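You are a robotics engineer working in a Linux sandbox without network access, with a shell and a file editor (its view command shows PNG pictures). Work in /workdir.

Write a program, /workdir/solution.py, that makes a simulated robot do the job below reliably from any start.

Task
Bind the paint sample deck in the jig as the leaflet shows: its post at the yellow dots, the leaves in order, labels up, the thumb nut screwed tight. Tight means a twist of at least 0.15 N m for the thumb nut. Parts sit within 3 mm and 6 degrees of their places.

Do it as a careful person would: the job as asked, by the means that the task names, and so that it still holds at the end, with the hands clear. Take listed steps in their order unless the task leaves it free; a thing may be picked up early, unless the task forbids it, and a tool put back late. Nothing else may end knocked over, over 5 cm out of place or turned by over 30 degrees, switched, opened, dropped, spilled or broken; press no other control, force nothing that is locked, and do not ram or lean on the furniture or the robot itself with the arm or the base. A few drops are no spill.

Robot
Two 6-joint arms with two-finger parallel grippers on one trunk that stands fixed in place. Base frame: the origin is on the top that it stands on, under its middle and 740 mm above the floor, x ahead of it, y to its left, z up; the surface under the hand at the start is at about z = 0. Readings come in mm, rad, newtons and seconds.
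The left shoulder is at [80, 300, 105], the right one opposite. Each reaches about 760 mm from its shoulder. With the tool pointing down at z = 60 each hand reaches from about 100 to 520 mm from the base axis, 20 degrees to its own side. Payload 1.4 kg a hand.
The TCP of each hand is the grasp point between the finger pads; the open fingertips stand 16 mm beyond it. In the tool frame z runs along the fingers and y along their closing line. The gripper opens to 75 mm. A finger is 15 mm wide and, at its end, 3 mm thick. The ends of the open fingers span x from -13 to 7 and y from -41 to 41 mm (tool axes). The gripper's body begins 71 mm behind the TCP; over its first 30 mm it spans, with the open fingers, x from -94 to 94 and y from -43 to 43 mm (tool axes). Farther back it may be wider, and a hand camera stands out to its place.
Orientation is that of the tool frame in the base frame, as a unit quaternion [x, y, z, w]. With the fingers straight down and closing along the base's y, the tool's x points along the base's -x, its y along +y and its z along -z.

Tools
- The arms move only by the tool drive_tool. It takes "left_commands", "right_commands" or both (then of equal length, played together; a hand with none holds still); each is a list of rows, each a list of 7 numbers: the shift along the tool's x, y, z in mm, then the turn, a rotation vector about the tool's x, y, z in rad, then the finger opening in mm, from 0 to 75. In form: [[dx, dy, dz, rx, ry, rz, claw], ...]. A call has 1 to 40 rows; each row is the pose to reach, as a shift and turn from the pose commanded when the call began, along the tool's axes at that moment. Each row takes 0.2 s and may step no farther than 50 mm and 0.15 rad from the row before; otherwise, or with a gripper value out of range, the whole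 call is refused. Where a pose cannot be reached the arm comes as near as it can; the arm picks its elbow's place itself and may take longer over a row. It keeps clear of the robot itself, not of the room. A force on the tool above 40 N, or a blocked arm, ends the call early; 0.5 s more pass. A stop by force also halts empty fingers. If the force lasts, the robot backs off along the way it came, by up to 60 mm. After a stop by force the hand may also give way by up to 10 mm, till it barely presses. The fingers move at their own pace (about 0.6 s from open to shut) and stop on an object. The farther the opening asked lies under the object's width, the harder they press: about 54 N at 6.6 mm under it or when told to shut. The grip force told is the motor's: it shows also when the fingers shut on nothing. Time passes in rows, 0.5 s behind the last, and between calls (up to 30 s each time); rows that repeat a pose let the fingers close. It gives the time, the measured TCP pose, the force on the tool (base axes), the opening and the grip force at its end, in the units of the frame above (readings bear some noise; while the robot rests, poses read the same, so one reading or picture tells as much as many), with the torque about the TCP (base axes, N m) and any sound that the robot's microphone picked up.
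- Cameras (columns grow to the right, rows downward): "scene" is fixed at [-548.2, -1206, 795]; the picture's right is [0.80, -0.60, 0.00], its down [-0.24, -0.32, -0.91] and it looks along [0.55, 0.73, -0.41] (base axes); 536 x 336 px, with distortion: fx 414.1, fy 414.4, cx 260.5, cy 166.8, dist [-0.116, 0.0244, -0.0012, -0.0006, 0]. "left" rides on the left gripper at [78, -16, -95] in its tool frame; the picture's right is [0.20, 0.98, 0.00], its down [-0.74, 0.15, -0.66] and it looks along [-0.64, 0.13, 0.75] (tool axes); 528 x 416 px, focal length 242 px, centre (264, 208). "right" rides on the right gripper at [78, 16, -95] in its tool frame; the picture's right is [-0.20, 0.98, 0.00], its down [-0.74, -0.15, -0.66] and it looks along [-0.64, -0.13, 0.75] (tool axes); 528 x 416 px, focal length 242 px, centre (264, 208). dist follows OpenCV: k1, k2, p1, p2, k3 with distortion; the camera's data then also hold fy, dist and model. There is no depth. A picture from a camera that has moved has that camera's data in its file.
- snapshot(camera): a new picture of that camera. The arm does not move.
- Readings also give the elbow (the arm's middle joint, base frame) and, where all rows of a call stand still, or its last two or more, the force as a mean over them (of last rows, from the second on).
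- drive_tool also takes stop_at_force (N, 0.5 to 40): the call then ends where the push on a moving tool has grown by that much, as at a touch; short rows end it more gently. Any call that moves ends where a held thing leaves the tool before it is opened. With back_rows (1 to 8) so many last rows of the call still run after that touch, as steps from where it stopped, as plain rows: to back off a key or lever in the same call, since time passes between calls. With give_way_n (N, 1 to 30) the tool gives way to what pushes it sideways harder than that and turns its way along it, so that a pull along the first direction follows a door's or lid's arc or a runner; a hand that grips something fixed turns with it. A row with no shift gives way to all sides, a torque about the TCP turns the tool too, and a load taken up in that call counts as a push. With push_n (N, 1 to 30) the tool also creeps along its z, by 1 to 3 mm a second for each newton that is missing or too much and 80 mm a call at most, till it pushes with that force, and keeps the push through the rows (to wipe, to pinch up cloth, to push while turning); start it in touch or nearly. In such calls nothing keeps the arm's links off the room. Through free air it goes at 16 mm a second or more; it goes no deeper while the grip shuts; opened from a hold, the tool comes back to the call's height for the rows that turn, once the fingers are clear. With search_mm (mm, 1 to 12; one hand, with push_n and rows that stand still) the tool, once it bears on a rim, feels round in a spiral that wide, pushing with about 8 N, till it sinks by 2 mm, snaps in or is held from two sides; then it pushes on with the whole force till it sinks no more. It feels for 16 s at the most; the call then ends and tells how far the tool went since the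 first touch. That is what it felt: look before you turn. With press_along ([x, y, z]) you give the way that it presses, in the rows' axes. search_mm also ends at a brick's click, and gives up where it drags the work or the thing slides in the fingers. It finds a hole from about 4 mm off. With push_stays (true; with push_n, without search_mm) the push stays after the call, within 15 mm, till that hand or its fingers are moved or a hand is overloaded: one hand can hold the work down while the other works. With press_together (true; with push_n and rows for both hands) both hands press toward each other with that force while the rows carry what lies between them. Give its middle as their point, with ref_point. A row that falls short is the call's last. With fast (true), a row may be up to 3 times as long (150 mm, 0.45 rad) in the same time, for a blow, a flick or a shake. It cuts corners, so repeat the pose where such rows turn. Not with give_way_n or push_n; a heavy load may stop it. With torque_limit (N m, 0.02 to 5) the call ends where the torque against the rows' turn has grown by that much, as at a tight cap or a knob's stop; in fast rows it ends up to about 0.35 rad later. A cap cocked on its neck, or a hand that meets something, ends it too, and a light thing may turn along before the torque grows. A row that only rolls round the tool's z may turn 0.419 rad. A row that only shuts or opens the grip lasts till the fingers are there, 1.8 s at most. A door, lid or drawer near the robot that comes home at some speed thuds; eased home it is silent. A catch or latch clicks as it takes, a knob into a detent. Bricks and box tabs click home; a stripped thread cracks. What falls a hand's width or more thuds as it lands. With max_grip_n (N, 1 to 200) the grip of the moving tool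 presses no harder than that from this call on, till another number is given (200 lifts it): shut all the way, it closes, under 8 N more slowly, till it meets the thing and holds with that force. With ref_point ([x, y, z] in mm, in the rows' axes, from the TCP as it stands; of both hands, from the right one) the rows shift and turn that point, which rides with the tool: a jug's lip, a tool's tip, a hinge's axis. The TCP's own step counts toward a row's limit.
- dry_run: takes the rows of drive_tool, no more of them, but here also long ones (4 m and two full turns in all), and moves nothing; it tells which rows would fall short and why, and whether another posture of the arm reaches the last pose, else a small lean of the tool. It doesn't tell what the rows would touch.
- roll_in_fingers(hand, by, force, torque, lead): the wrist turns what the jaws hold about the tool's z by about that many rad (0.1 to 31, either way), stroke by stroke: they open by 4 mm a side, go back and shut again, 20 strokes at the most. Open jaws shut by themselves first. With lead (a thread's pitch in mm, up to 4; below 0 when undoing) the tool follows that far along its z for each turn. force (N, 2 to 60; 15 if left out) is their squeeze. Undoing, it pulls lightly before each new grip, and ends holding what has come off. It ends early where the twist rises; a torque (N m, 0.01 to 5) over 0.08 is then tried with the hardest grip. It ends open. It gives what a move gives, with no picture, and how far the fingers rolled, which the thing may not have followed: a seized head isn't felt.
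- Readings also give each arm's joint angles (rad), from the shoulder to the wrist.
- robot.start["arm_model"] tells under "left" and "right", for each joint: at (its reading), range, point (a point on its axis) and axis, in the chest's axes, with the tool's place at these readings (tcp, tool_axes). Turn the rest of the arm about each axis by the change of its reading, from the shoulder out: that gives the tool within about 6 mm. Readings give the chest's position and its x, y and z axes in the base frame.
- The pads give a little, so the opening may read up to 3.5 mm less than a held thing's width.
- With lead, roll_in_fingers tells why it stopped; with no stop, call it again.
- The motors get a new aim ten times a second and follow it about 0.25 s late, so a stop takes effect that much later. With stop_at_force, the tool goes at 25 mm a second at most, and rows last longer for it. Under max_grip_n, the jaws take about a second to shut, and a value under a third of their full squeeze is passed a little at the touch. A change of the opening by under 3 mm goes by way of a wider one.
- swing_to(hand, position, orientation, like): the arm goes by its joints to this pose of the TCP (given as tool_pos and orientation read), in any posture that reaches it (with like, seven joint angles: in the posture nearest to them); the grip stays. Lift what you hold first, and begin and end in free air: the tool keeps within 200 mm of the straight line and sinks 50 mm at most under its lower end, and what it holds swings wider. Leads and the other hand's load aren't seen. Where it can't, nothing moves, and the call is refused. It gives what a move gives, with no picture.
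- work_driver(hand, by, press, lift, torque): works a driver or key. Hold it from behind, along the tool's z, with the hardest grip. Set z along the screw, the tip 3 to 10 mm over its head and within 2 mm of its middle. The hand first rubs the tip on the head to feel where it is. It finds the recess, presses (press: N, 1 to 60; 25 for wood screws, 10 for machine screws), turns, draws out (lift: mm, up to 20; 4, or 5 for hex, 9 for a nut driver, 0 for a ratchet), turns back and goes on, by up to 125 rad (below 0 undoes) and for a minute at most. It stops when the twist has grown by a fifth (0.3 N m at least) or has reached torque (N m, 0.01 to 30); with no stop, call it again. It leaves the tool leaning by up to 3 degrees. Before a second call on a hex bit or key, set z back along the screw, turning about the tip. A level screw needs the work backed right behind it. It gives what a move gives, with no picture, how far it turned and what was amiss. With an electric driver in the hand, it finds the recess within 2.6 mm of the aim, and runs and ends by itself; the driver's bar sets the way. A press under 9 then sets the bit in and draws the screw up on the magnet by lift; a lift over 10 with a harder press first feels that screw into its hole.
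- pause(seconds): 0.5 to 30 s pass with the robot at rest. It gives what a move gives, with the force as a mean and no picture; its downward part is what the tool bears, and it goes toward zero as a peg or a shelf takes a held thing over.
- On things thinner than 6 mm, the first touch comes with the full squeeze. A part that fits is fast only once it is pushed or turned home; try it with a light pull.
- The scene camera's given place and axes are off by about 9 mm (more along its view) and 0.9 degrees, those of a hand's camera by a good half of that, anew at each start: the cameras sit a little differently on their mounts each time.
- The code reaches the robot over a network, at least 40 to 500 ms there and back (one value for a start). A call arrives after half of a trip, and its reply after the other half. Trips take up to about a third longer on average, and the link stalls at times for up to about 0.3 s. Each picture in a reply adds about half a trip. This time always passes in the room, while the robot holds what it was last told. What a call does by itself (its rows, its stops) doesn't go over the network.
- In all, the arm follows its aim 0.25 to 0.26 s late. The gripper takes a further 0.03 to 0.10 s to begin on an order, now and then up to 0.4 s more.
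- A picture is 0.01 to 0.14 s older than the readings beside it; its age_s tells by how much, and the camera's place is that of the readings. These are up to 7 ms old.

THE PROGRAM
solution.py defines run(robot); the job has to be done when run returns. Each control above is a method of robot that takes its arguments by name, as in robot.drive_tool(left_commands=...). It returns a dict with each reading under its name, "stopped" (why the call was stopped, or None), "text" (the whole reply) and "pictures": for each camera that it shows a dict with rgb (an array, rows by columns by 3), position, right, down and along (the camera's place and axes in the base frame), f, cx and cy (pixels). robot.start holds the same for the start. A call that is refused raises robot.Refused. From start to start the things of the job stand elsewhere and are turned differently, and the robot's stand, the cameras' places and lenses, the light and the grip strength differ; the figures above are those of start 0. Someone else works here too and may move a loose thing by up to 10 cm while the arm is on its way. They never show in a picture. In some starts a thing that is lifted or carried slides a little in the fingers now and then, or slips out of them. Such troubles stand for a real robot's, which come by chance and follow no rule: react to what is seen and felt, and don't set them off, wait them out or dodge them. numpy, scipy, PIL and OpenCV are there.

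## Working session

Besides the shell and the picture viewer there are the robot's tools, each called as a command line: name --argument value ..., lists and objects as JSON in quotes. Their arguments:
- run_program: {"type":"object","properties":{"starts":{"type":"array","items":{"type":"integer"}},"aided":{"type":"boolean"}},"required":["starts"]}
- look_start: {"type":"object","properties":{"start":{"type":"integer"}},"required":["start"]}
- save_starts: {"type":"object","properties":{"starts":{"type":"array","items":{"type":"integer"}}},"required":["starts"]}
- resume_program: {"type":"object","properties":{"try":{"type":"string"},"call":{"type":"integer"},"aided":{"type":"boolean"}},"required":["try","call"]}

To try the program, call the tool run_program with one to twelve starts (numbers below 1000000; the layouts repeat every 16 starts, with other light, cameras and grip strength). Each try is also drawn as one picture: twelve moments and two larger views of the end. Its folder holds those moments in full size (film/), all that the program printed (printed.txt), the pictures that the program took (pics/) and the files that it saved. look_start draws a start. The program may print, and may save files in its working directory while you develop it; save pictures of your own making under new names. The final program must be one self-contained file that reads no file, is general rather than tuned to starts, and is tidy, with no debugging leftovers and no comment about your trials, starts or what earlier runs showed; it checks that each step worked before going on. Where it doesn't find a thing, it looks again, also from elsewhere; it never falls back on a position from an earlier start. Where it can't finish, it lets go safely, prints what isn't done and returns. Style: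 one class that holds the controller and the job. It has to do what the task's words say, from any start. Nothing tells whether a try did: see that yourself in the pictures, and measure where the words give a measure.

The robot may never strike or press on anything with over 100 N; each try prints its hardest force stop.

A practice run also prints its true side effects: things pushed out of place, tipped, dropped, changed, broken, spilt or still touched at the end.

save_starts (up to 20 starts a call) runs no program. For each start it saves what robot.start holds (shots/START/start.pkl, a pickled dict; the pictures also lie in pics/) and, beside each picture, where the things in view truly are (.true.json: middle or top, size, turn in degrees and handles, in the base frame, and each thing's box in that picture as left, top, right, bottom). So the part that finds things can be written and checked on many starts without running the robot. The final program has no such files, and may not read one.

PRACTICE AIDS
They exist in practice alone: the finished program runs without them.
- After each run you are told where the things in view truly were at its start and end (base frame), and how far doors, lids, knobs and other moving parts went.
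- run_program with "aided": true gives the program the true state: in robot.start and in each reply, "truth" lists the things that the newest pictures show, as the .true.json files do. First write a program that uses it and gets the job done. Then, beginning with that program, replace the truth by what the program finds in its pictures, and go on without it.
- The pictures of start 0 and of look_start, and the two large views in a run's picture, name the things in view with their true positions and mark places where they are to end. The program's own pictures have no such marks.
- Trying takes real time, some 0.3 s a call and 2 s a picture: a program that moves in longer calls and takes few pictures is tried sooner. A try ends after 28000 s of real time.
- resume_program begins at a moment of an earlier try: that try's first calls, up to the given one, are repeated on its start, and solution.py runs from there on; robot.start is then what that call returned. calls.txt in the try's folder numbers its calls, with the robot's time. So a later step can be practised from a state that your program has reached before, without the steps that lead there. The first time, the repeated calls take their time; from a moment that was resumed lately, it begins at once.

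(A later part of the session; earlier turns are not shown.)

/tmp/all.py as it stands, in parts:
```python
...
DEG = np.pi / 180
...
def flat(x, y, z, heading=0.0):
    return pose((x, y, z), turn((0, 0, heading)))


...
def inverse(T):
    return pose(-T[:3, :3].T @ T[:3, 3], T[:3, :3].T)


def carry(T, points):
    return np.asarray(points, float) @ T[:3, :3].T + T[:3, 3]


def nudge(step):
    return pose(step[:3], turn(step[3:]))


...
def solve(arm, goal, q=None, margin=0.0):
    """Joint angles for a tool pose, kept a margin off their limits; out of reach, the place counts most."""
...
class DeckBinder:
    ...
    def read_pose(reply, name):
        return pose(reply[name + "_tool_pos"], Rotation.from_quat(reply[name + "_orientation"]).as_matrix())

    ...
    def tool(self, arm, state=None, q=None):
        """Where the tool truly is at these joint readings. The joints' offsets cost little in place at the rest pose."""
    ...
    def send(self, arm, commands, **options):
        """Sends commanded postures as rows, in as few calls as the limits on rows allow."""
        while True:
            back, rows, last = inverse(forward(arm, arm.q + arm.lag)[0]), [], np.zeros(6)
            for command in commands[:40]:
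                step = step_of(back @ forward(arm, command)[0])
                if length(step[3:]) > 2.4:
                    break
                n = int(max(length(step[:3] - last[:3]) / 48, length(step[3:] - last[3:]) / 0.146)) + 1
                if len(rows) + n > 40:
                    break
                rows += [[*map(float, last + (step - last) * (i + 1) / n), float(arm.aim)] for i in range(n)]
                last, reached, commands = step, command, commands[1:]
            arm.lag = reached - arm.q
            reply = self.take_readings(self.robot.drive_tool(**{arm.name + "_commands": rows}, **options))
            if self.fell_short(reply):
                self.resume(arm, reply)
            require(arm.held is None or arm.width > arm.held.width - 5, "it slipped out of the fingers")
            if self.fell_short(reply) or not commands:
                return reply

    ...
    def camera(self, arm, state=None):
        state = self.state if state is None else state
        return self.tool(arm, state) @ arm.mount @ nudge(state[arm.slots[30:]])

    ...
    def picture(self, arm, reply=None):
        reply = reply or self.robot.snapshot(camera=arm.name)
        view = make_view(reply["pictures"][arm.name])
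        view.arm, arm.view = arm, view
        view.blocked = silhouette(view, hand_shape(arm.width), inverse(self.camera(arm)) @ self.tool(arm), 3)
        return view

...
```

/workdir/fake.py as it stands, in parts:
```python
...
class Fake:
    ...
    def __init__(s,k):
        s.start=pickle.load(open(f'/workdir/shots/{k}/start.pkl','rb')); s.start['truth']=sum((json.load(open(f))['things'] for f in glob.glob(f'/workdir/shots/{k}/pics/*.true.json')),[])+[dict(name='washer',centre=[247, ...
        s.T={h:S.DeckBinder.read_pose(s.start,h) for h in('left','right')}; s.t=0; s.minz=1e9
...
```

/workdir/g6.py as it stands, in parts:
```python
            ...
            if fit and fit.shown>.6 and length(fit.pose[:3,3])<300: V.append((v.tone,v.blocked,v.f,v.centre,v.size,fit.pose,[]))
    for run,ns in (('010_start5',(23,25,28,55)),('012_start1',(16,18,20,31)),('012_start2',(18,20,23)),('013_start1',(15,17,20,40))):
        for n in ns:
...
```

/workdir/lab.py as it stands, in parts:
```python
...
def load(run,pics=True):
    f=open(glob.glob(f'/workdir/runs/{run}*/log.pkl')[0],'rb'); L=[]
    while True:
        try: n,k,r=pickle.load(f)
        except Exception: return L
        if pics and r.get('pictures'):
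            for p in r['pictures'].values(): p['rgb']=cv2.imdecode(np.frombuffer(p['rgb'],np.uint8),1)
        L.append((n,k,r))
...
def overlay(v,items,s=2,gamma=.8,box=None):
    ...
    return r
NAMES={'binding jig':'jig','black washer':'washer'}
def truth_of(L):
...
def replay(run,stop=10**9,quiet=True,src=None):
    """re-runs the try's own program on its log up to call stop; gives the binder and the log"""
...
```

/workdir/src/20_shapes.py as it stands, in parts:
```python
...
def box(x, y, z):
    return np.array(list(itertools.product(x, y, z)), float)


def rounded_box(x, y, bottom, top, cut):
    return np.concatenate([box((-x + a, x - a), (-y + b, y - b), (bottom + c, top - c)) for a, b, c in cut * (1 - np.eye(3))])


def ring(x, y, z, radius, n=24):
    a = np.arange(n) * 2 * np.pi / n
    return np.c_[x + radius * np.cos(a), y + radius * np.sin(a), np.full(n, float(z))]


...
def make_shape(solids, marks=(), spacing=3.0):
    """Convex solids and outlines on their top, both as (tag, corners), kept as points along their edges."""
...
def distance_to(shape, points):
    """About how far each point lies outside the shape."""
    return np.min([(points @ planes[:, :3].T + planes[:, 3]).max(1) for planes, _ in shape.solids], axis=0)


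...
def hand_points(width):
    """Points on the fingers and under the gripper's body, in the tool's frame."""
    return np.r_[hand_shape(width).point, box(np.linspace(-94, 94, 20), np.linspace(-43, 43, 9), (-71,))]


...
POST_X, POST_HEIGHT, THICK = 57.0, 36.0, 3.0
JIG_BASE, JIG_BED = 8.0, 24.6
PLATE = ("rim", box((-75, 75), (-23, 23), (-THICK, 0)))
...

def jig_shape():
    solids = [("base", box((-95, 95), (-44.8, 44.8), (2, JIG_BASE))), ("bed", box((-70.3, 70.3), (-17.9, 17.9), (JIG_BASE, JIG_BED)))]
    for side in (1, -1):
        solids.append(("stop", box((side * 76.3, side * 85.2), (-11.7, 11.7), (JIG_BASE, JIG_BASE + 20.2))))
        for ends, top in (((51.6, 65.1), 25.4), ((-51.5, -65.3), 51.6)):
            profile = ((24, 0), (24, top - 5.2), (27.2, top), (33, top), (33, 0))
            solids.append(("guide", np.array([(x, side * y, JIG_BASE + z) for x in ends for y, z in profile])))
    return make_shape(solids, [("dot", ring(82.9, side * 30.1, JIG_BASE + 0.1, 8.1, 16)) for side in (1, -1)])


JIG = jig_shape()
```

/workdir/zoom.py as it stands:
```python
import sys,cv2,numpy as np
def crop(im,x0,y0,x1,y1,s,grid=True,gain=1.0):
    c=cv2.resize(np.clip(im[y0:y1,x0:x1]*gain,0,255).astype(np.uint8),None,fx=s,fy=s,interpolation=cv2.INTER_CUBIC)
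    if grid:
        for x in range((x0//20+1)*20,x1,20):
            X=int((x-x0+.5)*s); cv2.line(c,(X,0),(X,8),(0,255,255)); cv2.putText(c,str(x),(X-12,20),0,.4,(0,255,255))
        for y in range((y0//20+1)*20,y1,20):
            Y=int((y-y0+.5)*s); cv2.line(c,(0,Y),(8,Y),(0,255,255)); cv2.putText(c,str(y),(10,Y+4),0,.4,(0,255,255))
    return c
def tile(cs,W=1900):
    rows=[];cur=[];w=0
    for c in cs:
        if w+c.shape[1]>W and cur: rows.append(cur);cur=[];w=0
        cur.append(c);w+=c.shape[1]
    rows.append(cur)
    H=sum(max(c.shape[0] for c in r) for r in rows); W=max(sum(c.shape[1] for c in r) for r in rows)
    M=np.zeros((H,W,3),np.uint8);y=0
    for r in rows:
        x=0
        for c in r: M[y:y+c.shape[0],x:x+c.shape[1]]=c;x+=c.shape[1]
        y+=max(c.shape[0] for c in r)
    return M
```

View /workdir/v/b.png

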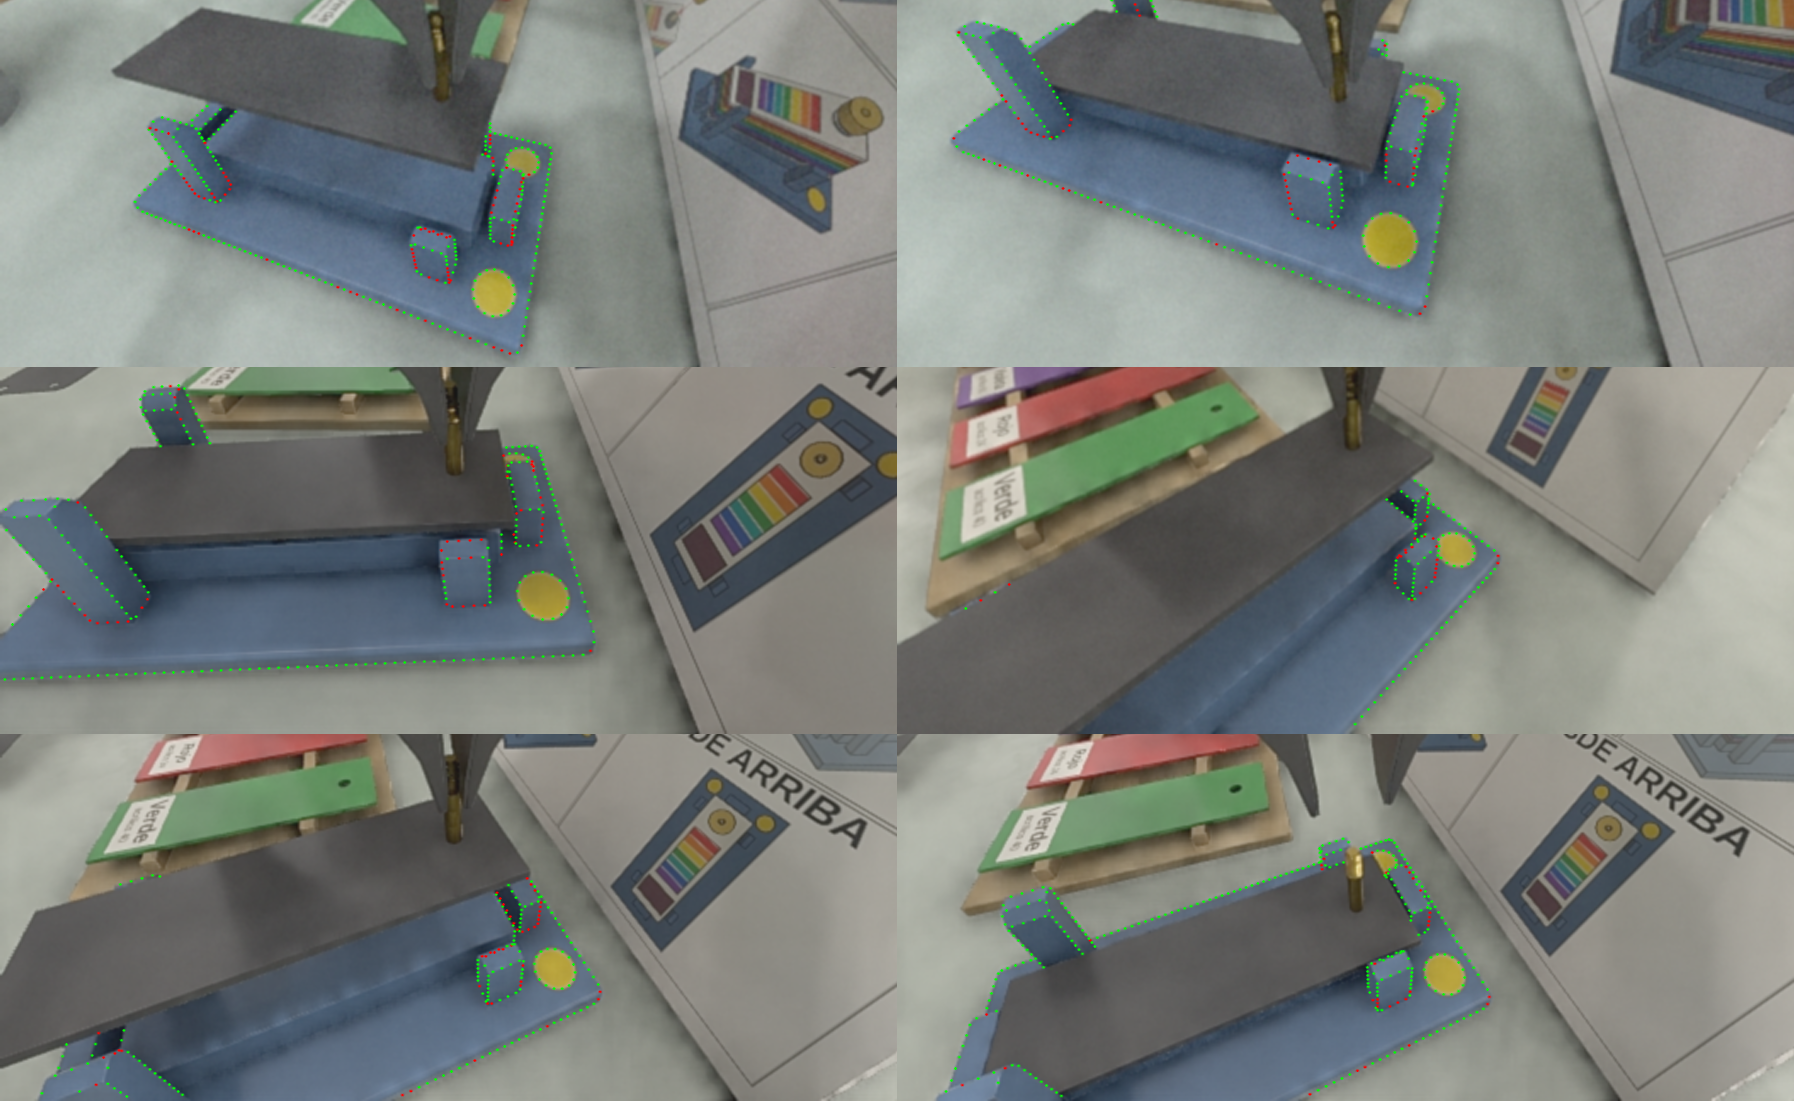

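```bash
cd /workdir && python3 - <<'E'
s=open('src/20_shapes.py').read()
s=s.replace("JIG_BASE, JIG_BED = 8.0, 24.6","JIG_BASE, JIG_BED, JIG_STOP, JIG_TOP = 10.1, 26.7, 29.4, 60.8")
a=s.index("def jig_shape"); b=s.index("JIG = jig_shape")
s=s[:a]+'''def jig_shape():
    solids = [("rounded", rounded_box(95.2, 45, 1.8, JIG_BASE, 1.55)), ("rounded", rounded_box(70.4, 17.9, 5, JIG_BED, 0.85))]
    for side in (1, -1):
        solids.append(("stop", box((side * 76.1, side * 85.2), (-11.8, 11.8), (JIG_BASE, JIG_STOP))))
        for ends, top in (((51.4, 65.1), 34.6), ((-51.5, -65.3), JIG_TOP)):
            profile = ((24, JIG_BASE), (24, top - 5.3), (27.1, top), (33, top), (33, JIG_BASE))
            solids.append(("guide", np.array([(x, side * y, z) for x in ends for y, z in profile])))
    return make_shape(solids, [("dot", ring(82.3, side * 30.2, JIG_BASE + 0.1, 8.2, 16)) for side in (1, -1)])


'''+s[b:]
open('src/20_shapes.py','w').write(s)
E
python3 - <<'E'
from lab import *
for k in range(16):
    T={t['name']:t for f in glob.glob(f'shots/{k}/pics/*.true.json') for t in json.load(open(f))['things']}
    t=T.get('sample deck leaflet'); j=T.get('binding jig'); print(k,t and (t['centre'][:2],t['yaw']+90,t['size'][1]),j and j['centre'][:2],T.get('shirt tub',{}).get('centre'),end=' | ' if k%2==0 else '\n')
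b,L=replay('013_start1',40); W=flat(549,157,0,-3*DEG)
b2,_=replay('013_start1',53); a=b2.arms[0]; v=b2.picture(a,L[53][2]); ims=[]
sh=lambda d: make_shape([('a',np.array([(x,y,z) for y in(-210,210) for x,z in((-96.5,0),(-93,0),(d-96.5,265),(d-93,265))]))])
v.blocked*=0; ims.append(overlay(v,[(sh(d),inverse(b2.camera(a))@flat(550,161,0,-2*DEG)) for d in (100,145,190)],1.6,.6))
b2,_=replay('013_start1',40); a=b2.arms[1]; v=b2.picture(a,L[40][2]); v.blocked*=0; ims.append(overlay(v,[(sh(d),inverse(b2.camera(a))@W) for d in (100,145,190)],1.6,.6))
cv2.imwrite('v/a.png',tile(ims,1800))
C={a.name:DeckBinder.read_pose(L[0][2],a.name) for a in b.arms}; Q={a.name:a.rest for a in b.arms}; H=hand_points(40.)
for i,(n,k,r) in enumerate(L):
    for a in b.arms:
        rows=k.get(a.name+'_commands')
        if n=='drive_tool' and rows:
            m=[]
            for row in rows:
                Q[a.name]=solve(a,C[a.name]@nudge(np.array(row[:6])),Q[a.name],-.1); T=b.tool(a,q=Q[a.name]); m.append((distance_to(sh(100),carry(inverse(W)@T,H)).min(),T[:3,3].round()))
            C[a.name]=C[a.name]@nudge(np.array(rows[-1][:6])); m=min(m,key=lambda x:x[0])
            if m[0]<20: print(i,a.name,m)
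E
```

```text
0 ([558.0, 125.0], 3.0, 193.0) [330.0, 50.0] [420.0, -450.0, 45.0] | 1 ([549.0, 157.0], -3.0, 193.0) [330.0, 50.0] [420.0, -450.0, 45.0]
2 ([566.0, 160.0], -4.0, 193.0) [330.0, 50.0] [420.0, -450.0, 45.0] | 3 None [330.0, 50.0] [420.0, -450.0, 45.0]
4 ([570.0, 120.0], 0.0, 193.0) [330.0, 50.0] [420.0, -450.0, 45.0] | 5 ([524.0, 123.0], 4.0, 193.0) [280.0, 50.0] [370.0, -450.0, 45.0]
6 None [330.0, 50.0] [420.0, -450.0, 45.0] | 7 ([508.0, 147.0], 5.0, 193.0) [280.0, 50.0] [370.0, -450.0, 45.0]
8 ([552.0, 144.0], 0.0, 193.0) [330.0, 50.0] [420.0, -450.0, 45.0] | 9 None [330.0, 50.0] [420.0, -450.0, 45.0]
10 None [330.0, 50.0] [420.0, -450.0, 45.0] | 11 ([570.0, 120.0], 0.0, 193.0) [353.0, 42.0] [420.0, -450.0, 45.0]
12 ([575.0, 137.0], -1.0, 193.0) [330.0, 50.0] [420.0, -450.0, 45.0] | 13 None [330.0, 50.0] [420.0, -450.0, 45.0]
14 ([560.0, 183.0], 0.0, 193.0) [330.0, 50.0] [420.0, -450.0, 45.0] | 15 ([506.0, 159.0], 3.0, 193.0) [280.0, 50.0] [370.0, -450.0, 45.0]
14 right (np.float64(-0.9031069863698775), array([454., -51., 108.]))
```

View /workdir/v/a.png

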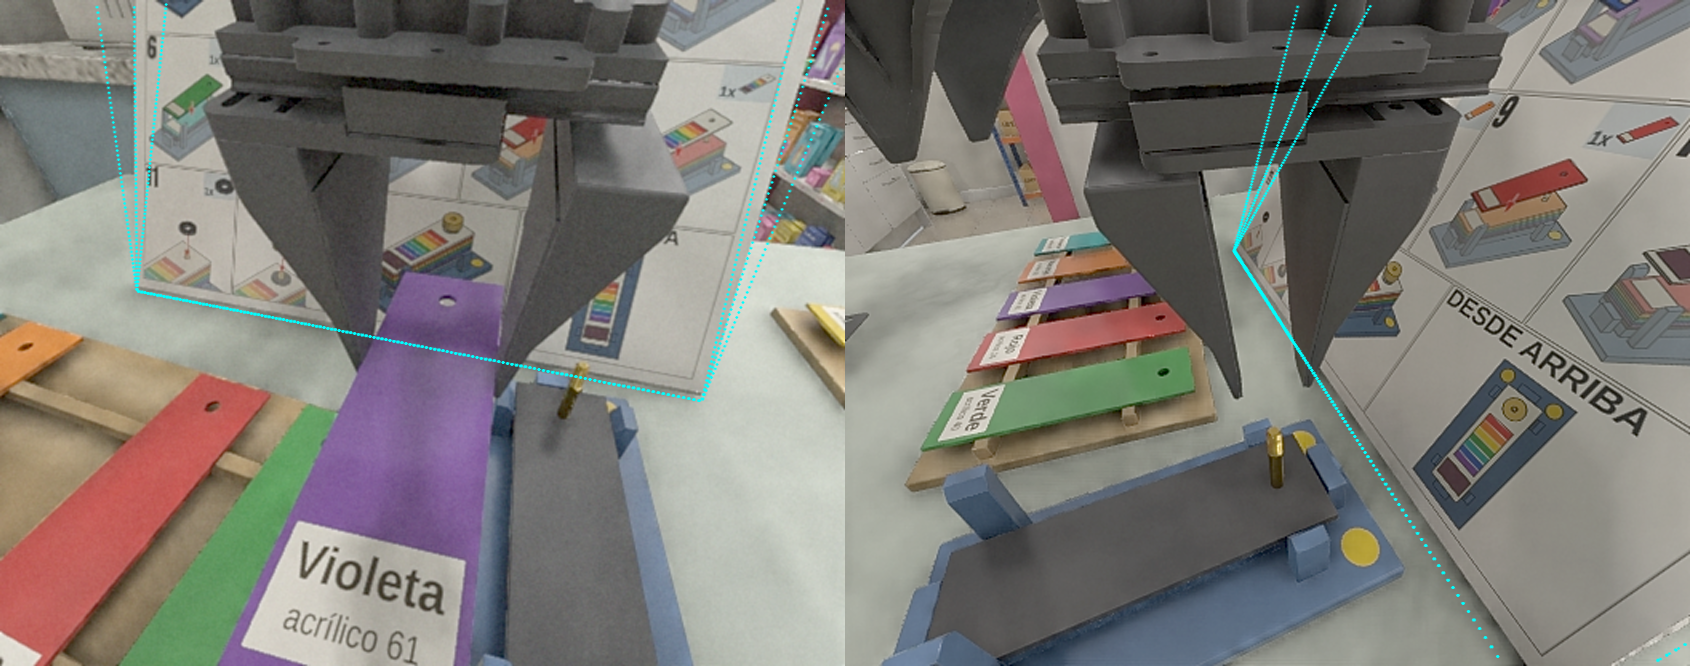

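```bash
cd /workdir && ls && wc -l src/*.py tails/*.py && cat build.py && cat src/10_geom.py src/20_shapes.py
```

```text
base.py
build.py
bundle.py
dev.py
err1.py
err2.py
fake.py
fing.pkl
fr1.py
fr2.py
fr3.py
g6.py
geo1.py
geo2.py
geo3.py
geo4.py
geo5.py
jig.pkl
jv.pkl
kin.py
lab.py
mont.py
obs.pkl
old
pics
runs
shots
solution.py
src
start0
t1.py
t2.py
t3.py
t4.py
t5.py
t6.py
t7.py
t8.py
t9.py
tab.py
tails
v
zoom.py
  123 src/10_geom.py
  103 src/20_shapes.py
  104 src/30_view.py
   92 src/40_things.py
  232 src/50_arm.py
   76 src/60_see.py
   88 src/62_track.py
   42 src/70_find.py
   62 src/72_plan.py
  118 src/74_hand.py
   38 tails/collect.py
   15 tails/e1.py
   16 tails/fr.py
   15 tails/j1.py
   21 tails/log.py
 1145 total
import sys,glob
"""build.py [tail files]: concatenates src/*.py (and dev tails) to solution.py"""
s=''.join(open(f).read() for f in sorted(glob.glob('/workdir/src/*.py')))
for f in sys.argv[1:]: s+='\n'+open(f).read()
open('/workdir/solution.py','w').write(s); compile(s,'s','exec'); print(len(s.splitlines()),'lines')
"""Binds the paint sample deck: back cover, seven leaves, front cover, washer and thumb nut.

Lengths are in mm, angles in rad, poses are 4 x 4 matrices. The hand cameras fit edge models of the
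parts to their pictures; one Kalman filter holds the parts' poses and the errors of arms and cameras.
"""
import contextlib
import functools
import itertools
from types import SimpleNamespace

import cv2
import numpy as np
from scipy.spatial import ConvexHull
from scipy.spatial.transform import Rotation

DEG = np.pi / 180
UP = np.array([0.0, 0.0, 1.0])
ORIGIN = np.zeros(3)


# ---------------------------------------------------------------- poses

def turn(vector):
    return cv2.Rodrigues(np.array(vector, float))[0]


def turn_of(matrix):
    return Rotation.from_matrix(matrix).as_rotvec()


def pose(place=ORIGIN, axes=None):
    T = np.eye(4)
    T[:3, 3] = place
    if axes is not None:
        T[:3, :3] = axes
    return T


def flat(x, y, z, heading=0.0):
    return pose((x, y, z), turn((0, 0, heading)))


def pointing_down(x, y, z, heading=0.0, pitch=0.0):
    """A tool pose whose camera looks along the heading, the fingers leaning forward by the pitch."""
    return flat(x, y, z, heading) @ pose(axes=turn((0, np.pi - pitch, 0)))


def inverse(T):
    return pose(-T[:3, :3].T @ T[:3, 3], T[:3, :3].T)


def carry(T, points):
    return np.asarray(points, float) @ T[:3, :3].T + T[:3, 3]


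def nudge(step):
    return pose(step[:3], turn(step[3:]))


def step_of(T):
    return np.concatenate([T[:3, 3], turn_of(T[:3, :3])])


def raised(T, height):
    return pose(height * UP) @ T


def heading_of(T):
    return np.arctan2(T[1, 0], T[0, 0])


def tilt_of(T):
    return np.arccos(np.clip(T[2, 2], -1, 1))


def wrap(angle):
    return (angle + np.pi) % (2 * np.pi) - np.pi


def length(v):
    return np.linalg.norm(v, axis=-1)


def unit(v):
    return v / np.maximum(length(v)[..., None], 1e-9)


# ---------------------------------------------------------------- arm kinematics

def forward(arm, q):
    """The tool's pose at these joint angles, and its Jacobian (base axes, about the TCP)."""
    R, shift = np.eye(3), ORIGIN
    axes, points = np.empty((6, 3)), np.empty((6, 3))
    for j in range(6):
        axes[j], points[j] = R @ arm.axis[j], R @ arm.point[j] + shift
        R = R @ turn(arm.axis[j] * (q[j] - arm.rest[j]))
        shift = points[j] - R @ arm.point[j]
    T = pose(shift, R) @ arm.home
    return T, np.vstack([np.cross(axes, T[:3, 3] - points).T, axes.T])


def solve(arm, goal, q=None, margin=0.0):
    """Joint angles for a tool pose, kept a margin off their limits; out of reach, the place counts most."""
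    if q is None:
        dx, dy = goal[:2, 3] - arm.point[0, :2]
        bearing = np.arctan2(dy, dx)
        q = arm.rest.copy()
        q[0] = bearing * arm.axis[0, 2]
        q[5] = wrap(heading_of(goal) + np.pi - bearing) * arm.axis[5, 2]
    weight = np.array([1, 1, 1, 50, 50, 50])
    low, high = arm.low + margin, arm.high - margin
    q = np.clip(q, low, high)
    for _ in range(30):
        T, J = forward(arm, q)
        miss = weight * np.concatenate([goal[:3, 3] - T[:3, 3], turn_of(goal[:3, :3] @ T[:3, :3].T)])
        J = J * weight[:, None]
        step = np.linalg.solve(J.T @ J + 9 * np.eye(6), J.T @ miss)
        J = J * ~(((q <= low) & (step < 0)) | ((q >= high) & (step > 0)))
        step = np.linalg.solve(J.T @ J + 9 * np.eye(6), J.T @ miss)
        q = np.clip(q + step * min(1.0, 0.5 / max(np.abs(step).max(), 1e-9)), low, high)
        if np.abs(step).max() < 5e-5:
            break
    return q

# ---------------------------------------------------------------- edge models

def box(x, y, z):
    return np.array(list(itertools.product(x, y, z)), float)


def rounded_box(x, y, bottom, top, cut):
    return np.concatenate([box((-x + a, x - a), (-y + b, y - b), (bottom + c, top - c)) for a, b, c in cut * (1 - np.eye(3))])


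def ring(x, y, z, radius, n=24):
    a = np.arange(n) * 2 * np.pi / n
    return np.c_[x + radius * np.cos(a), y + radius * np.sin(a), np.full(n, float(z))]


def oblong(x0, x1, y, z=0.0):
    return np.array([(x0, y, z), (x1, y, z), (x1, -y, z), (x0, -y, z)], float)


def make_shape(solids, marks=(), spacing=3.0):
    """Convex solids and outlines on their top, both as (tag, corners), kept as points along their edges."""
    edges, hulls = [], []
    for tag, corners in solids:
        hull = ConvexHull(corners)
        hulls.append((np.unique(hull.equations.round(6), axis=0), hull.points))
        for i, k in itertools.product(range(len(hull.neighbors)), range(3)):
            j = hull.neighbors[i, k]
            a, b = hull.equations[i, :3], hull.equations[j, :3]
            if tag and i < j and a @ b < 0.9999:
                edges.append((tag, *hull.points[np.delete(hull.simplices[i], k)], a, b, a @ b > 0.94 or tag == "rounded"))
    for tag, outline in marks:
        edges += [(tag, p, q, UP, UP, False) for p, q in zip(outline, np.roll(outline, -1, 0))]
    rows = []
    for tag, p, q, a, b, smooth in edges:
        n = max(1, int(length(q - p) / spacing))
        rows += [(tag, p + (q - p) * (i + 0.5) / n, unit(q - p), a, b, smooth) for i in range(n)]
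    names = ("tag", "point", "along", "face_a", "face_b", "smooth")
    return SimpleNamespace(solids=hulls, **dict(zip(names, map(np.array, zip(*rows)))))


def hidden_by(shape, points, eye):
    """Which points lie behind one of the shape's solids, seen from the eye (all in the shape's frame)."""
    hidden = np.zeros(len(points), bool)
    for planes, _ in shape.solids:
        rate = (eye - points) @ planes[:, :3].T
        rate = np.where(np.abs(rate) < 1e-9, 1e-9, rate)
        t = -(points @ planes[:, :3].T + planes[:, 3] + 0.05) / rate
        hidden |= np.where(rate < 0, t, 0).max(1).clip(0) < np.where(rate > 0, t, 1).min(1).clip(None, 1)
    return hidden


def distance_to(shape, points):
    """About how far each point lies outside the shape."""
    return np.min([(points @ planes[:, :3].T + planes[:, 3]).max(1) for planes, _ in shape.solids], axis=0)


@functools.lru_cache(16)
def hand_shape(width):
    """The fingers at an opening and the gripper's body, in the tool's frame."""
    solids = [("", box((-70, 8), (-70, 70), (-85, -58)))]
    for side in (1, -1):
        def level(z, far, inner, outer):
            return [(x, side * (width / 2 + y), z) for x, y in ((6.8, inner), (far, inner), (6.8, outer), (far, inner + 1.5))]
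        knee = level(-10.2, -28.6, 1.1, 7.4)
        solids += [("finger", np.array(level(16, -3.5, -0.1, 2.8) + [(-15.5, side * (width / 2 + 0.4), 5.2)] + knee)),
                   ("finger", np.array(knee + level(-48, -61, 3.0, 22.8))),
                   ("", np.array(level(-48, -61, 3.0, 22.8) + level(-58, -69, 3.3, 27)))]
    return make_shape(solids)


def hand_points(width):
    """Points on the fingers and under the gripper's body, in the tool's frame."""
    return np.r_[hand_shape(width).point, box(np.linspace(-94, 94, 20), np.linspace(-43, 43, 9), (-71,))]


# A part's frame lies in the middle of its top face, the post's in its tip, the jig's under its middle; x points to the post.
POST_X, POST_HEIGHT, THICK = 57.0, 36.0, 3.0
JIG_BASE, JIG_BED, JIG_STOP, JIG_TOP = 10.1, 26.7, 29.4, 60.8
PLATE = ("rim", box((-75, 75), (-23, 23), (-THICK, 0)))
HOLE = ("hole", ring(POST_X, 0, 0, 3.4, 16))
LEAF = make_shape([PLATE], [HOLE, ("label", oblong(-67.2, -42.8, 20.2))])
FRONT_COVER = make_shape([PLATE], [HOLE, ("label", oblong(-66.7, -43.3, 19.8))])
SHAFT = [np.r_[ring(0, 0, -POST_HEIGHT, 2.5), ring(0, 0, -14, 2.5)], np.r_[ring(0, 0, -14, 3), ring(0, 0, -1.3, 3), ring(0, 0, -0.3, 2)]]
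POST = make_shape([("post", corners) for corners in SHAFT], spacing=1.2)
BACK_COVER = make_shape([PLATE] + [("post", corners + (POST_X, 0, POST_HEIGHT)) for corners in SHAFT])
WASHER = make_shape([("rim", np.r_[ring(0, 0, 0, 11, 32), ring(0, 0, -THICK, 11, 32)])], [("hole", ring(0, 0, 0, 3.5, 16))])
NUT = make_shape([("rim", np.r_[ring(0, 0, 0, 13, 32), ring(0, 0, -10, 13, 32)]),
                  ("", np.r_[ring(0, 0, -10, 6), ring(0, 0, -13, 6)])], [("hole", ring(0, 0, 0, 3.0, 16))])


def jig_shape():
    solids = [("rounded", rounded_box(95.2, 45, 1.8, JIG_BASE, 1.55)), ("rounded", rounded_box(70.4, 17.9, 5, JIG_BED, 0.85))]
    for side in (1, -1):
        solids.append(("stop", box((side * 76.1, side * 85.2), (-11.8, 11.8), (JIG_BASE, JIG_STOP))))
        for ends, top in (((51.4, 65.1), 34.6), ((-51.5, -65.3), JIG_TOP)):
            profile = ((24, JIG_BASE), (24, top - 5.3), (27.1, top), (33, top), (33, JIG_BASE))
            solids.append(("guide", np.array([(x, side * y, z) for x in ends for y, z in profile])))
    return make_shape(solids, [("dot", ring(82.3, side * 30.2, JIG_BASE + 0.1, 8.2, 16)) for side in (1, -1)])


JIG = jig_shape()
```

```bash
cd /workdir && cat src/30_view.py src/40_things.py
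```

```text
# ---------------------------------------------------------------- pictures (poses in the camera's frame)

def make_view(picture):
    rgb = np.asarray(picture["rgb"], np.float32)[..., :3]
    return SimpleNamespace(rgb=rgb, f=picture["f"], centre=np.array([picture["cx"], picture["cy"]]) - 0.5,
                           size=np.array(rgb.shape[1::-1]), tone=np.sqrt(cv2.GaussianBlur(rgb, (0, 0), 0.6) + 4.0),
                           blocked=np.zeros(rgb.shape[:2], np.uint8), colours={})


def project(view, points):
    return view.f * points[..., :2] / np.maximum(points[..., 2:], 1.0) + view.centre


def in_sight(view, pixels):
    u, v = np.clip(pixels.round(), 0, view.size - 1).astype(int).T
    return ((pixels >= 2) & (pixels < view.size - 3)).all(-1) & (view.blocked[v, u] == 0)


def silhouette(view, shape, T, grow=0):
    """The pixels that a shape covers, grown or shrunk by some."""
    mask = np.zeros_like(view.blocked)
    for _, corners in shape.solids:
        points = carry(T, corners)
        if points[:, 2].min() > 5:
            cv2.fillConvexPoly(mask, cv2.convexHull((project(view, points) * 16).astype(np.int32)), 1, shift=4)
    disc = cv2.getStructuringElement(cv2.MORPH_ELLIPSE, (2 * abs(grow) + 1,) * 2)
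    return (cv2.dilate if grow > 0 else cv2.erode)(mask, disc)


def sample(image, pixels):
    grid = pixels.reshape(-1, pixels.shape[-2], 2).astype(np.float32)
    values = cv2.remap(image, grid, None, cv2.INTER_LINEAR, borderMode=cv2.BORDER_CONSTANT)
    return values.reshape(pixels.shape[:-1] + image.shape[2:])


def visible_edges(view, shape, T, others=()):
    """Indices of the shape's edge points that the camera should see, past other (shape, pose) pairs."""
    eye = inverse(T)[:3, 3]
    to_eye = unit(eye - shape.point)
    a, b = (to_eye * shape.face_a).sum(1), (to_eye * shape.face_b).sum(1)
    points = carry(T, shape.point)
    seen = np.where(shape.smooth, a * b < 0, np.maximum(a, b) > 0.02) & (points[:, 2] > 20)
    seen &= np.abs((to_eye * shape.along).sum(1)) < 0.97
    index = np.flatnonzero(seen & in_sight(view, project(view, points)))
    for other, place in ((shape, T), *others):
        back = inverse(place)
        index = index[~hidden_by(other, carry(back, points[index]), back[:3, 3])]
    return index


def finger_edges(view, shape, T):
    """The edge points on the outline of the fingers."""
    index = visible_edges(view, shape, T)
    index = index[shape.point[index, 2] > -42]
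    u, v = project(view, carry(T, shape.point[index])).round().astype(int).T
    return index[silhouette(view, shape, T, -2)[v, u] == 0]


def match_edges(view, shape, T, index, reach):
    """For each edge point the picture's edge across it, within reach: its pixel, normal and strength."""
    points = carry(T, shape.point[index])
    pixels = project(view, points)
    along = unit(project(view, points + 0.1 * shape.along[index] @ T[:3, :3].T) - pixels)
    normal = along[:, ::-1] * (1, -1)
    offsets = np.arange(-reach - 1.5, reach + 1.6, 0.5)
    line = pixels[:, None] + offsets[:, None] * normal[:, None]
    profile = sum(sample(view.tone, np.clip(line + k * along[:, None], 0, view.size - 1)) for k in (-1.2, 0, 1.2)) / 3
    change = profile[:, 4:] - profile[:, :-4]
    grey = change.mean(2, keepdims=True)
    strength = np.sqrt(grey[..., 0] ** 2 + 2.0 * ((change - grey) ** 2).sum(2))
    left, mid, right = strength[:, :-2], strength[:, 1:-1], strength[:, 2:]
    offsets = offsets[3:-3]
    score = np.sqrt(mid) * np.exp(-0.5 * (offsets / (0.7 * reach)) ** 2) * ((mid >= left) & (mid > right))
    rows, best = np.arange(len(index)), score.argmax(1)
    left, mid, right = left[rows, best], mid[rows, best], right[rows, best]
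    shift = offsets[best] + 0.25 * (right - left) / np.maximum(2 * mid - left - right, 1e-6)
    found = score[rows, best] > 0
    return pixels + np.where(found, shift, 0)[:, None] * normal, normal, np.where(found, mid, 0)


def fit_edges(view, shape, start, spread, reach, select):
    """The shape's pose near a start of known covariance, from the edge points that select(pose) names.

    Gives the pose, the curvature and slope of the picture's cost there, and which points were confirmed.
    """
    T, prior = start, np.linalg.inv(spread)
    for reach in np.maximum(reach * 0.75 ** np.arange(int(np.log(reach / 2) / 0.29) + 3), 2.0):
        index = select(T)
        if len(index) < 10:
            return None
        found, normal, strength = match_edges(view, shape, T, index, reach)
        for _ in range(2):
            points = carry(T, shape.point[index])
            miss = ((project(view, points) - found) * normal).sum(1)
            rate = np.c_[normal, -(normal * points[:, :2]).sum(1) / points[:, 2]] * (view.f / points[:, 2:]) @ T[:3, :3]
            J = np.c_[rate, np.cross(shape.point[index], rate)]
            weight = (np.minimum(strength, 1) / (1 + (miss / (0.25 * reach)) ** 2) / (0.35 * reach)) ** 2
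            curvature, slope = J.T @ (J * weight[:, None]), J.T @ (weight * miss)
            step = -np.linalg.solve(curvature + prior, slope + prior @ step_of(inverse(start) @ T))
            T = T @ nudge(step)
    good = (np.abs(miss) < 0.8) & (strength > 0.45)
    return SimpleNamespace(pose=T, curvature=curvature, slope=slope + curvature @ step, index=index, good=good, quality=good.mean())


# ---------------------------------------------------------------- colours

# Ranges of hue (degrees), saturation and brightness (1 is that of the picture's lighter parts).
COLOURS = {
    "purple": ((255, 295), (0.25, 2), (0.15, 9)), "blue": ((220, 240), (0.3, 2), (0.15, 9)),
    "teal": ((160, 192), (0.35, 2), (0.15, 9)), "green": ((98, 142), (0.28, 2), (0.15, 9)),
    "yellow": ((42, 64), (0.4, 2), (0.5, 9)), "orange": ((14, 31), (0.58, 2), (0.3, 9)),
    "red": ((-12, 12), (0.42, 2), (0.2, 9)), "jig blue": ((204, 221), (0.16, 0.66), (0.1, 9)),
    "brass": ((41, 66), (0.3, 2), (0.12, 9)),
    "dark": (None, (-1, 0.22), (-1, 0.62)), "white": (None, (-1, 0.24), (0.85, 9)), "any": (None, (-1, 2), (-1, 99))}
LEAF_ORDER = ("purple", "blue", "teal", "green", "yellow", "orange", "red")


def likeness(view, colour):
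    """For each pixel, 1 where it has the colour, -1 where not and 0 where the hand is in the way."""
    if not view.colours:
        hue, saturation, brightness = cv2.split(cv2.cvtColor(cv2.GaussianBlur(view.rgb, (0, 0), 0.7), cv2.COLOR_RGB2HSV))
        view.colours["all"] = hue, saturation, brightness / np.percentile(brightness[view.blocked == 0], 75)
    if colour not in view.colours:
        hue, saturation, brightness = view.colours["all"]
        hues, saturations, brightnesses = COLOURS[colour]
        inside = np.minimum(np.minimum(saturation - saturations[0], saturations[1] - saturation) / 0.06,
                            np.minimum(brightness - brightnesses[0], brightnesses[1] - brightness) / 0.08)
        if hues:
            off = np.abs((hue - np.mean(hues) + 180) % 360 - 180)
            inside = np.minimum(inside, (np.ptp(hues) / 2 - off) / 2.5)
        view.colours[colour] = (inside.clip(-1, 1) * (view.blocked == 0)).astype(np.float32)
    return view.colours[colour]


def colour_score(view, probes, poses):
    """For each pose, how well the picture has the probes' colours (up to 1), and how much of them it shows."""
    score = shown = 0.0
    for colour, weight, points in probes:
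        pixels = project(view, points @ poses[:, :3, :3].transpose(0, 2, 1) + poses[:, None, :3, 3])
        score = score + weight * sample(likeness(view, colour), pixels).mean(1)
        shown = shown + abs(weight) * sample((view.blocked == 0).astype(np.float32), pixels).mean(1)
    return score, shown


def scatter(T, spread, n, random):
    """Random poses round a pose."""
    steps = random.multivariate_normal(np.zeros(6), spread, n, method="cholesky")
    poses = np.tile(np.eye(4), (n, 1, 1))
    poses[:, :3, :3], poses[:, :3, 3] = Rotation.from_rotvec(steps[:, 3:]).as_matrix(), steps[:, :3]
    return T @ poses, steps


def colour_fit(view, probes, start, spread, random):
    """The pose near a start at which the colours fit best, by ever narrower random tries."""
    T, prior = start, np.linalg.inv(spread)
    for scale in (1.3, 0.8, 0.5, 0.3, 0.2, 0.1):
        poses, steps = scatter(T, spread * scale ** 2, 250, random)
        off = steps + step_of(inverse(start) @ T)
        score = colour_score(view, probes, poses)[0] - 0.004 * ((off @ prior) * off).sum(1)
        T = T @ nudge(steps[np.argsort(-score)[:8]].mean(0))
    return T


def grid(x, y, z=0.0):
    return box(np.linspace(*x), y, (z,))


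def border(x, y, z=0.0):
    return np.r_[grid((-x + 6, x - 6, 10), (-y, y), z), box((-x, x), np.linspace(-y + 6, y - 6, 5), (z,))]


# Probes: a colour, the weight for (or against) it, and the points at which it should show. The main colour is first.
def leaf_probes(colour):
    return [(colour, 0.45, np.r_[grid((-39, 72, 8), (-20.5, 0, 20.5)), box((-72,), (-18, 0, 18), (0,))]),
            (colour, -0.35, border(78, 26, -1.5)), (colour, -0.1, grid((-64, -46, 2), (-16, -6, 6, 16))),
            ("white", 0.1, grid((-64, -46, 2), (-16, -6, 6, 16)))]


FRONT_PROBES = [*[(colour, 0.08, box((10 * i - 30,), (-14, -5, 5, 14), (0,))) for i, colour in enumerate(LEAF_ORDER)],
                ("white", 0.3, np.r_[grid((39, 72, 4), (-20, -9, 9, 20)), grid((-38, 30, 5), (-20, 20))]),
                ("white", -0.14, grid((-64, -46, 2), (-16, 0, 16)))]
BACK_PROBES = [("dark", 0.45, grid((-72, 72, 9), (-20.5, -8, 8, 20.5))), ("dark", -0.4, border(78, 26.5, -1.5)),
               ("brass", 0.15, box((POST_X,), (0,), (8, 14, 20, 26, 31)))]
WASHER_PROBES = [("dark", 0.55, np.r_[ring(0, 0, 0, 6, 8), ring(0, 0, 0, 9.5, 12)]), ("dark", -0.45, ring(0, 0, -1.5, 14.5, 16))]
NUT_PROBES = [("brass", 0.55, np.r_[ring(0, 0, 0, 6.5, 8), ring(0, 0, 0, 11, 12), ring(0, 0, -9, 11, 12)]),
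              ("brass", -0.45, ring(0, 0, -5, 20, 16))]
POST_PROBES = [("any", 1.0, box((0,), (0,), (0, -3, -6, -9)))]
JIG_PROBES = [("jig blue", 0.45, np.r_[grid((-91, 68, 9), (-41, -30, 30, 41), JIG_BASE), box((-91, 91), (-15, 0, 15), (JIG_BASE,))]),
              ("jig blue", -0.35, border(100, 50, 4)), ("yellow", 0.2, box((80, 86), (-33, -28, 28, 33), (JIG_BASE,)))]

# The jig, the post as it stands in the jig, then the parts in the order in which the leaflet stacks them.
THINGS = [("jig", JIG, JIG_PROBES), ("post", POST, POST_PROBES), ("back cover", BACK_COVER, BACK_PROBES),
          *[(colour + " leaf", LEAF, leaf_probes(colour)) for colour in LEAF_ORDER],
          ("front cover", FRONT_COVER, FRONT_PROBES), ("washer", WASHER, WASHER_PROBES), ("thumb nut", NUT, NUT_PROBES)]
```

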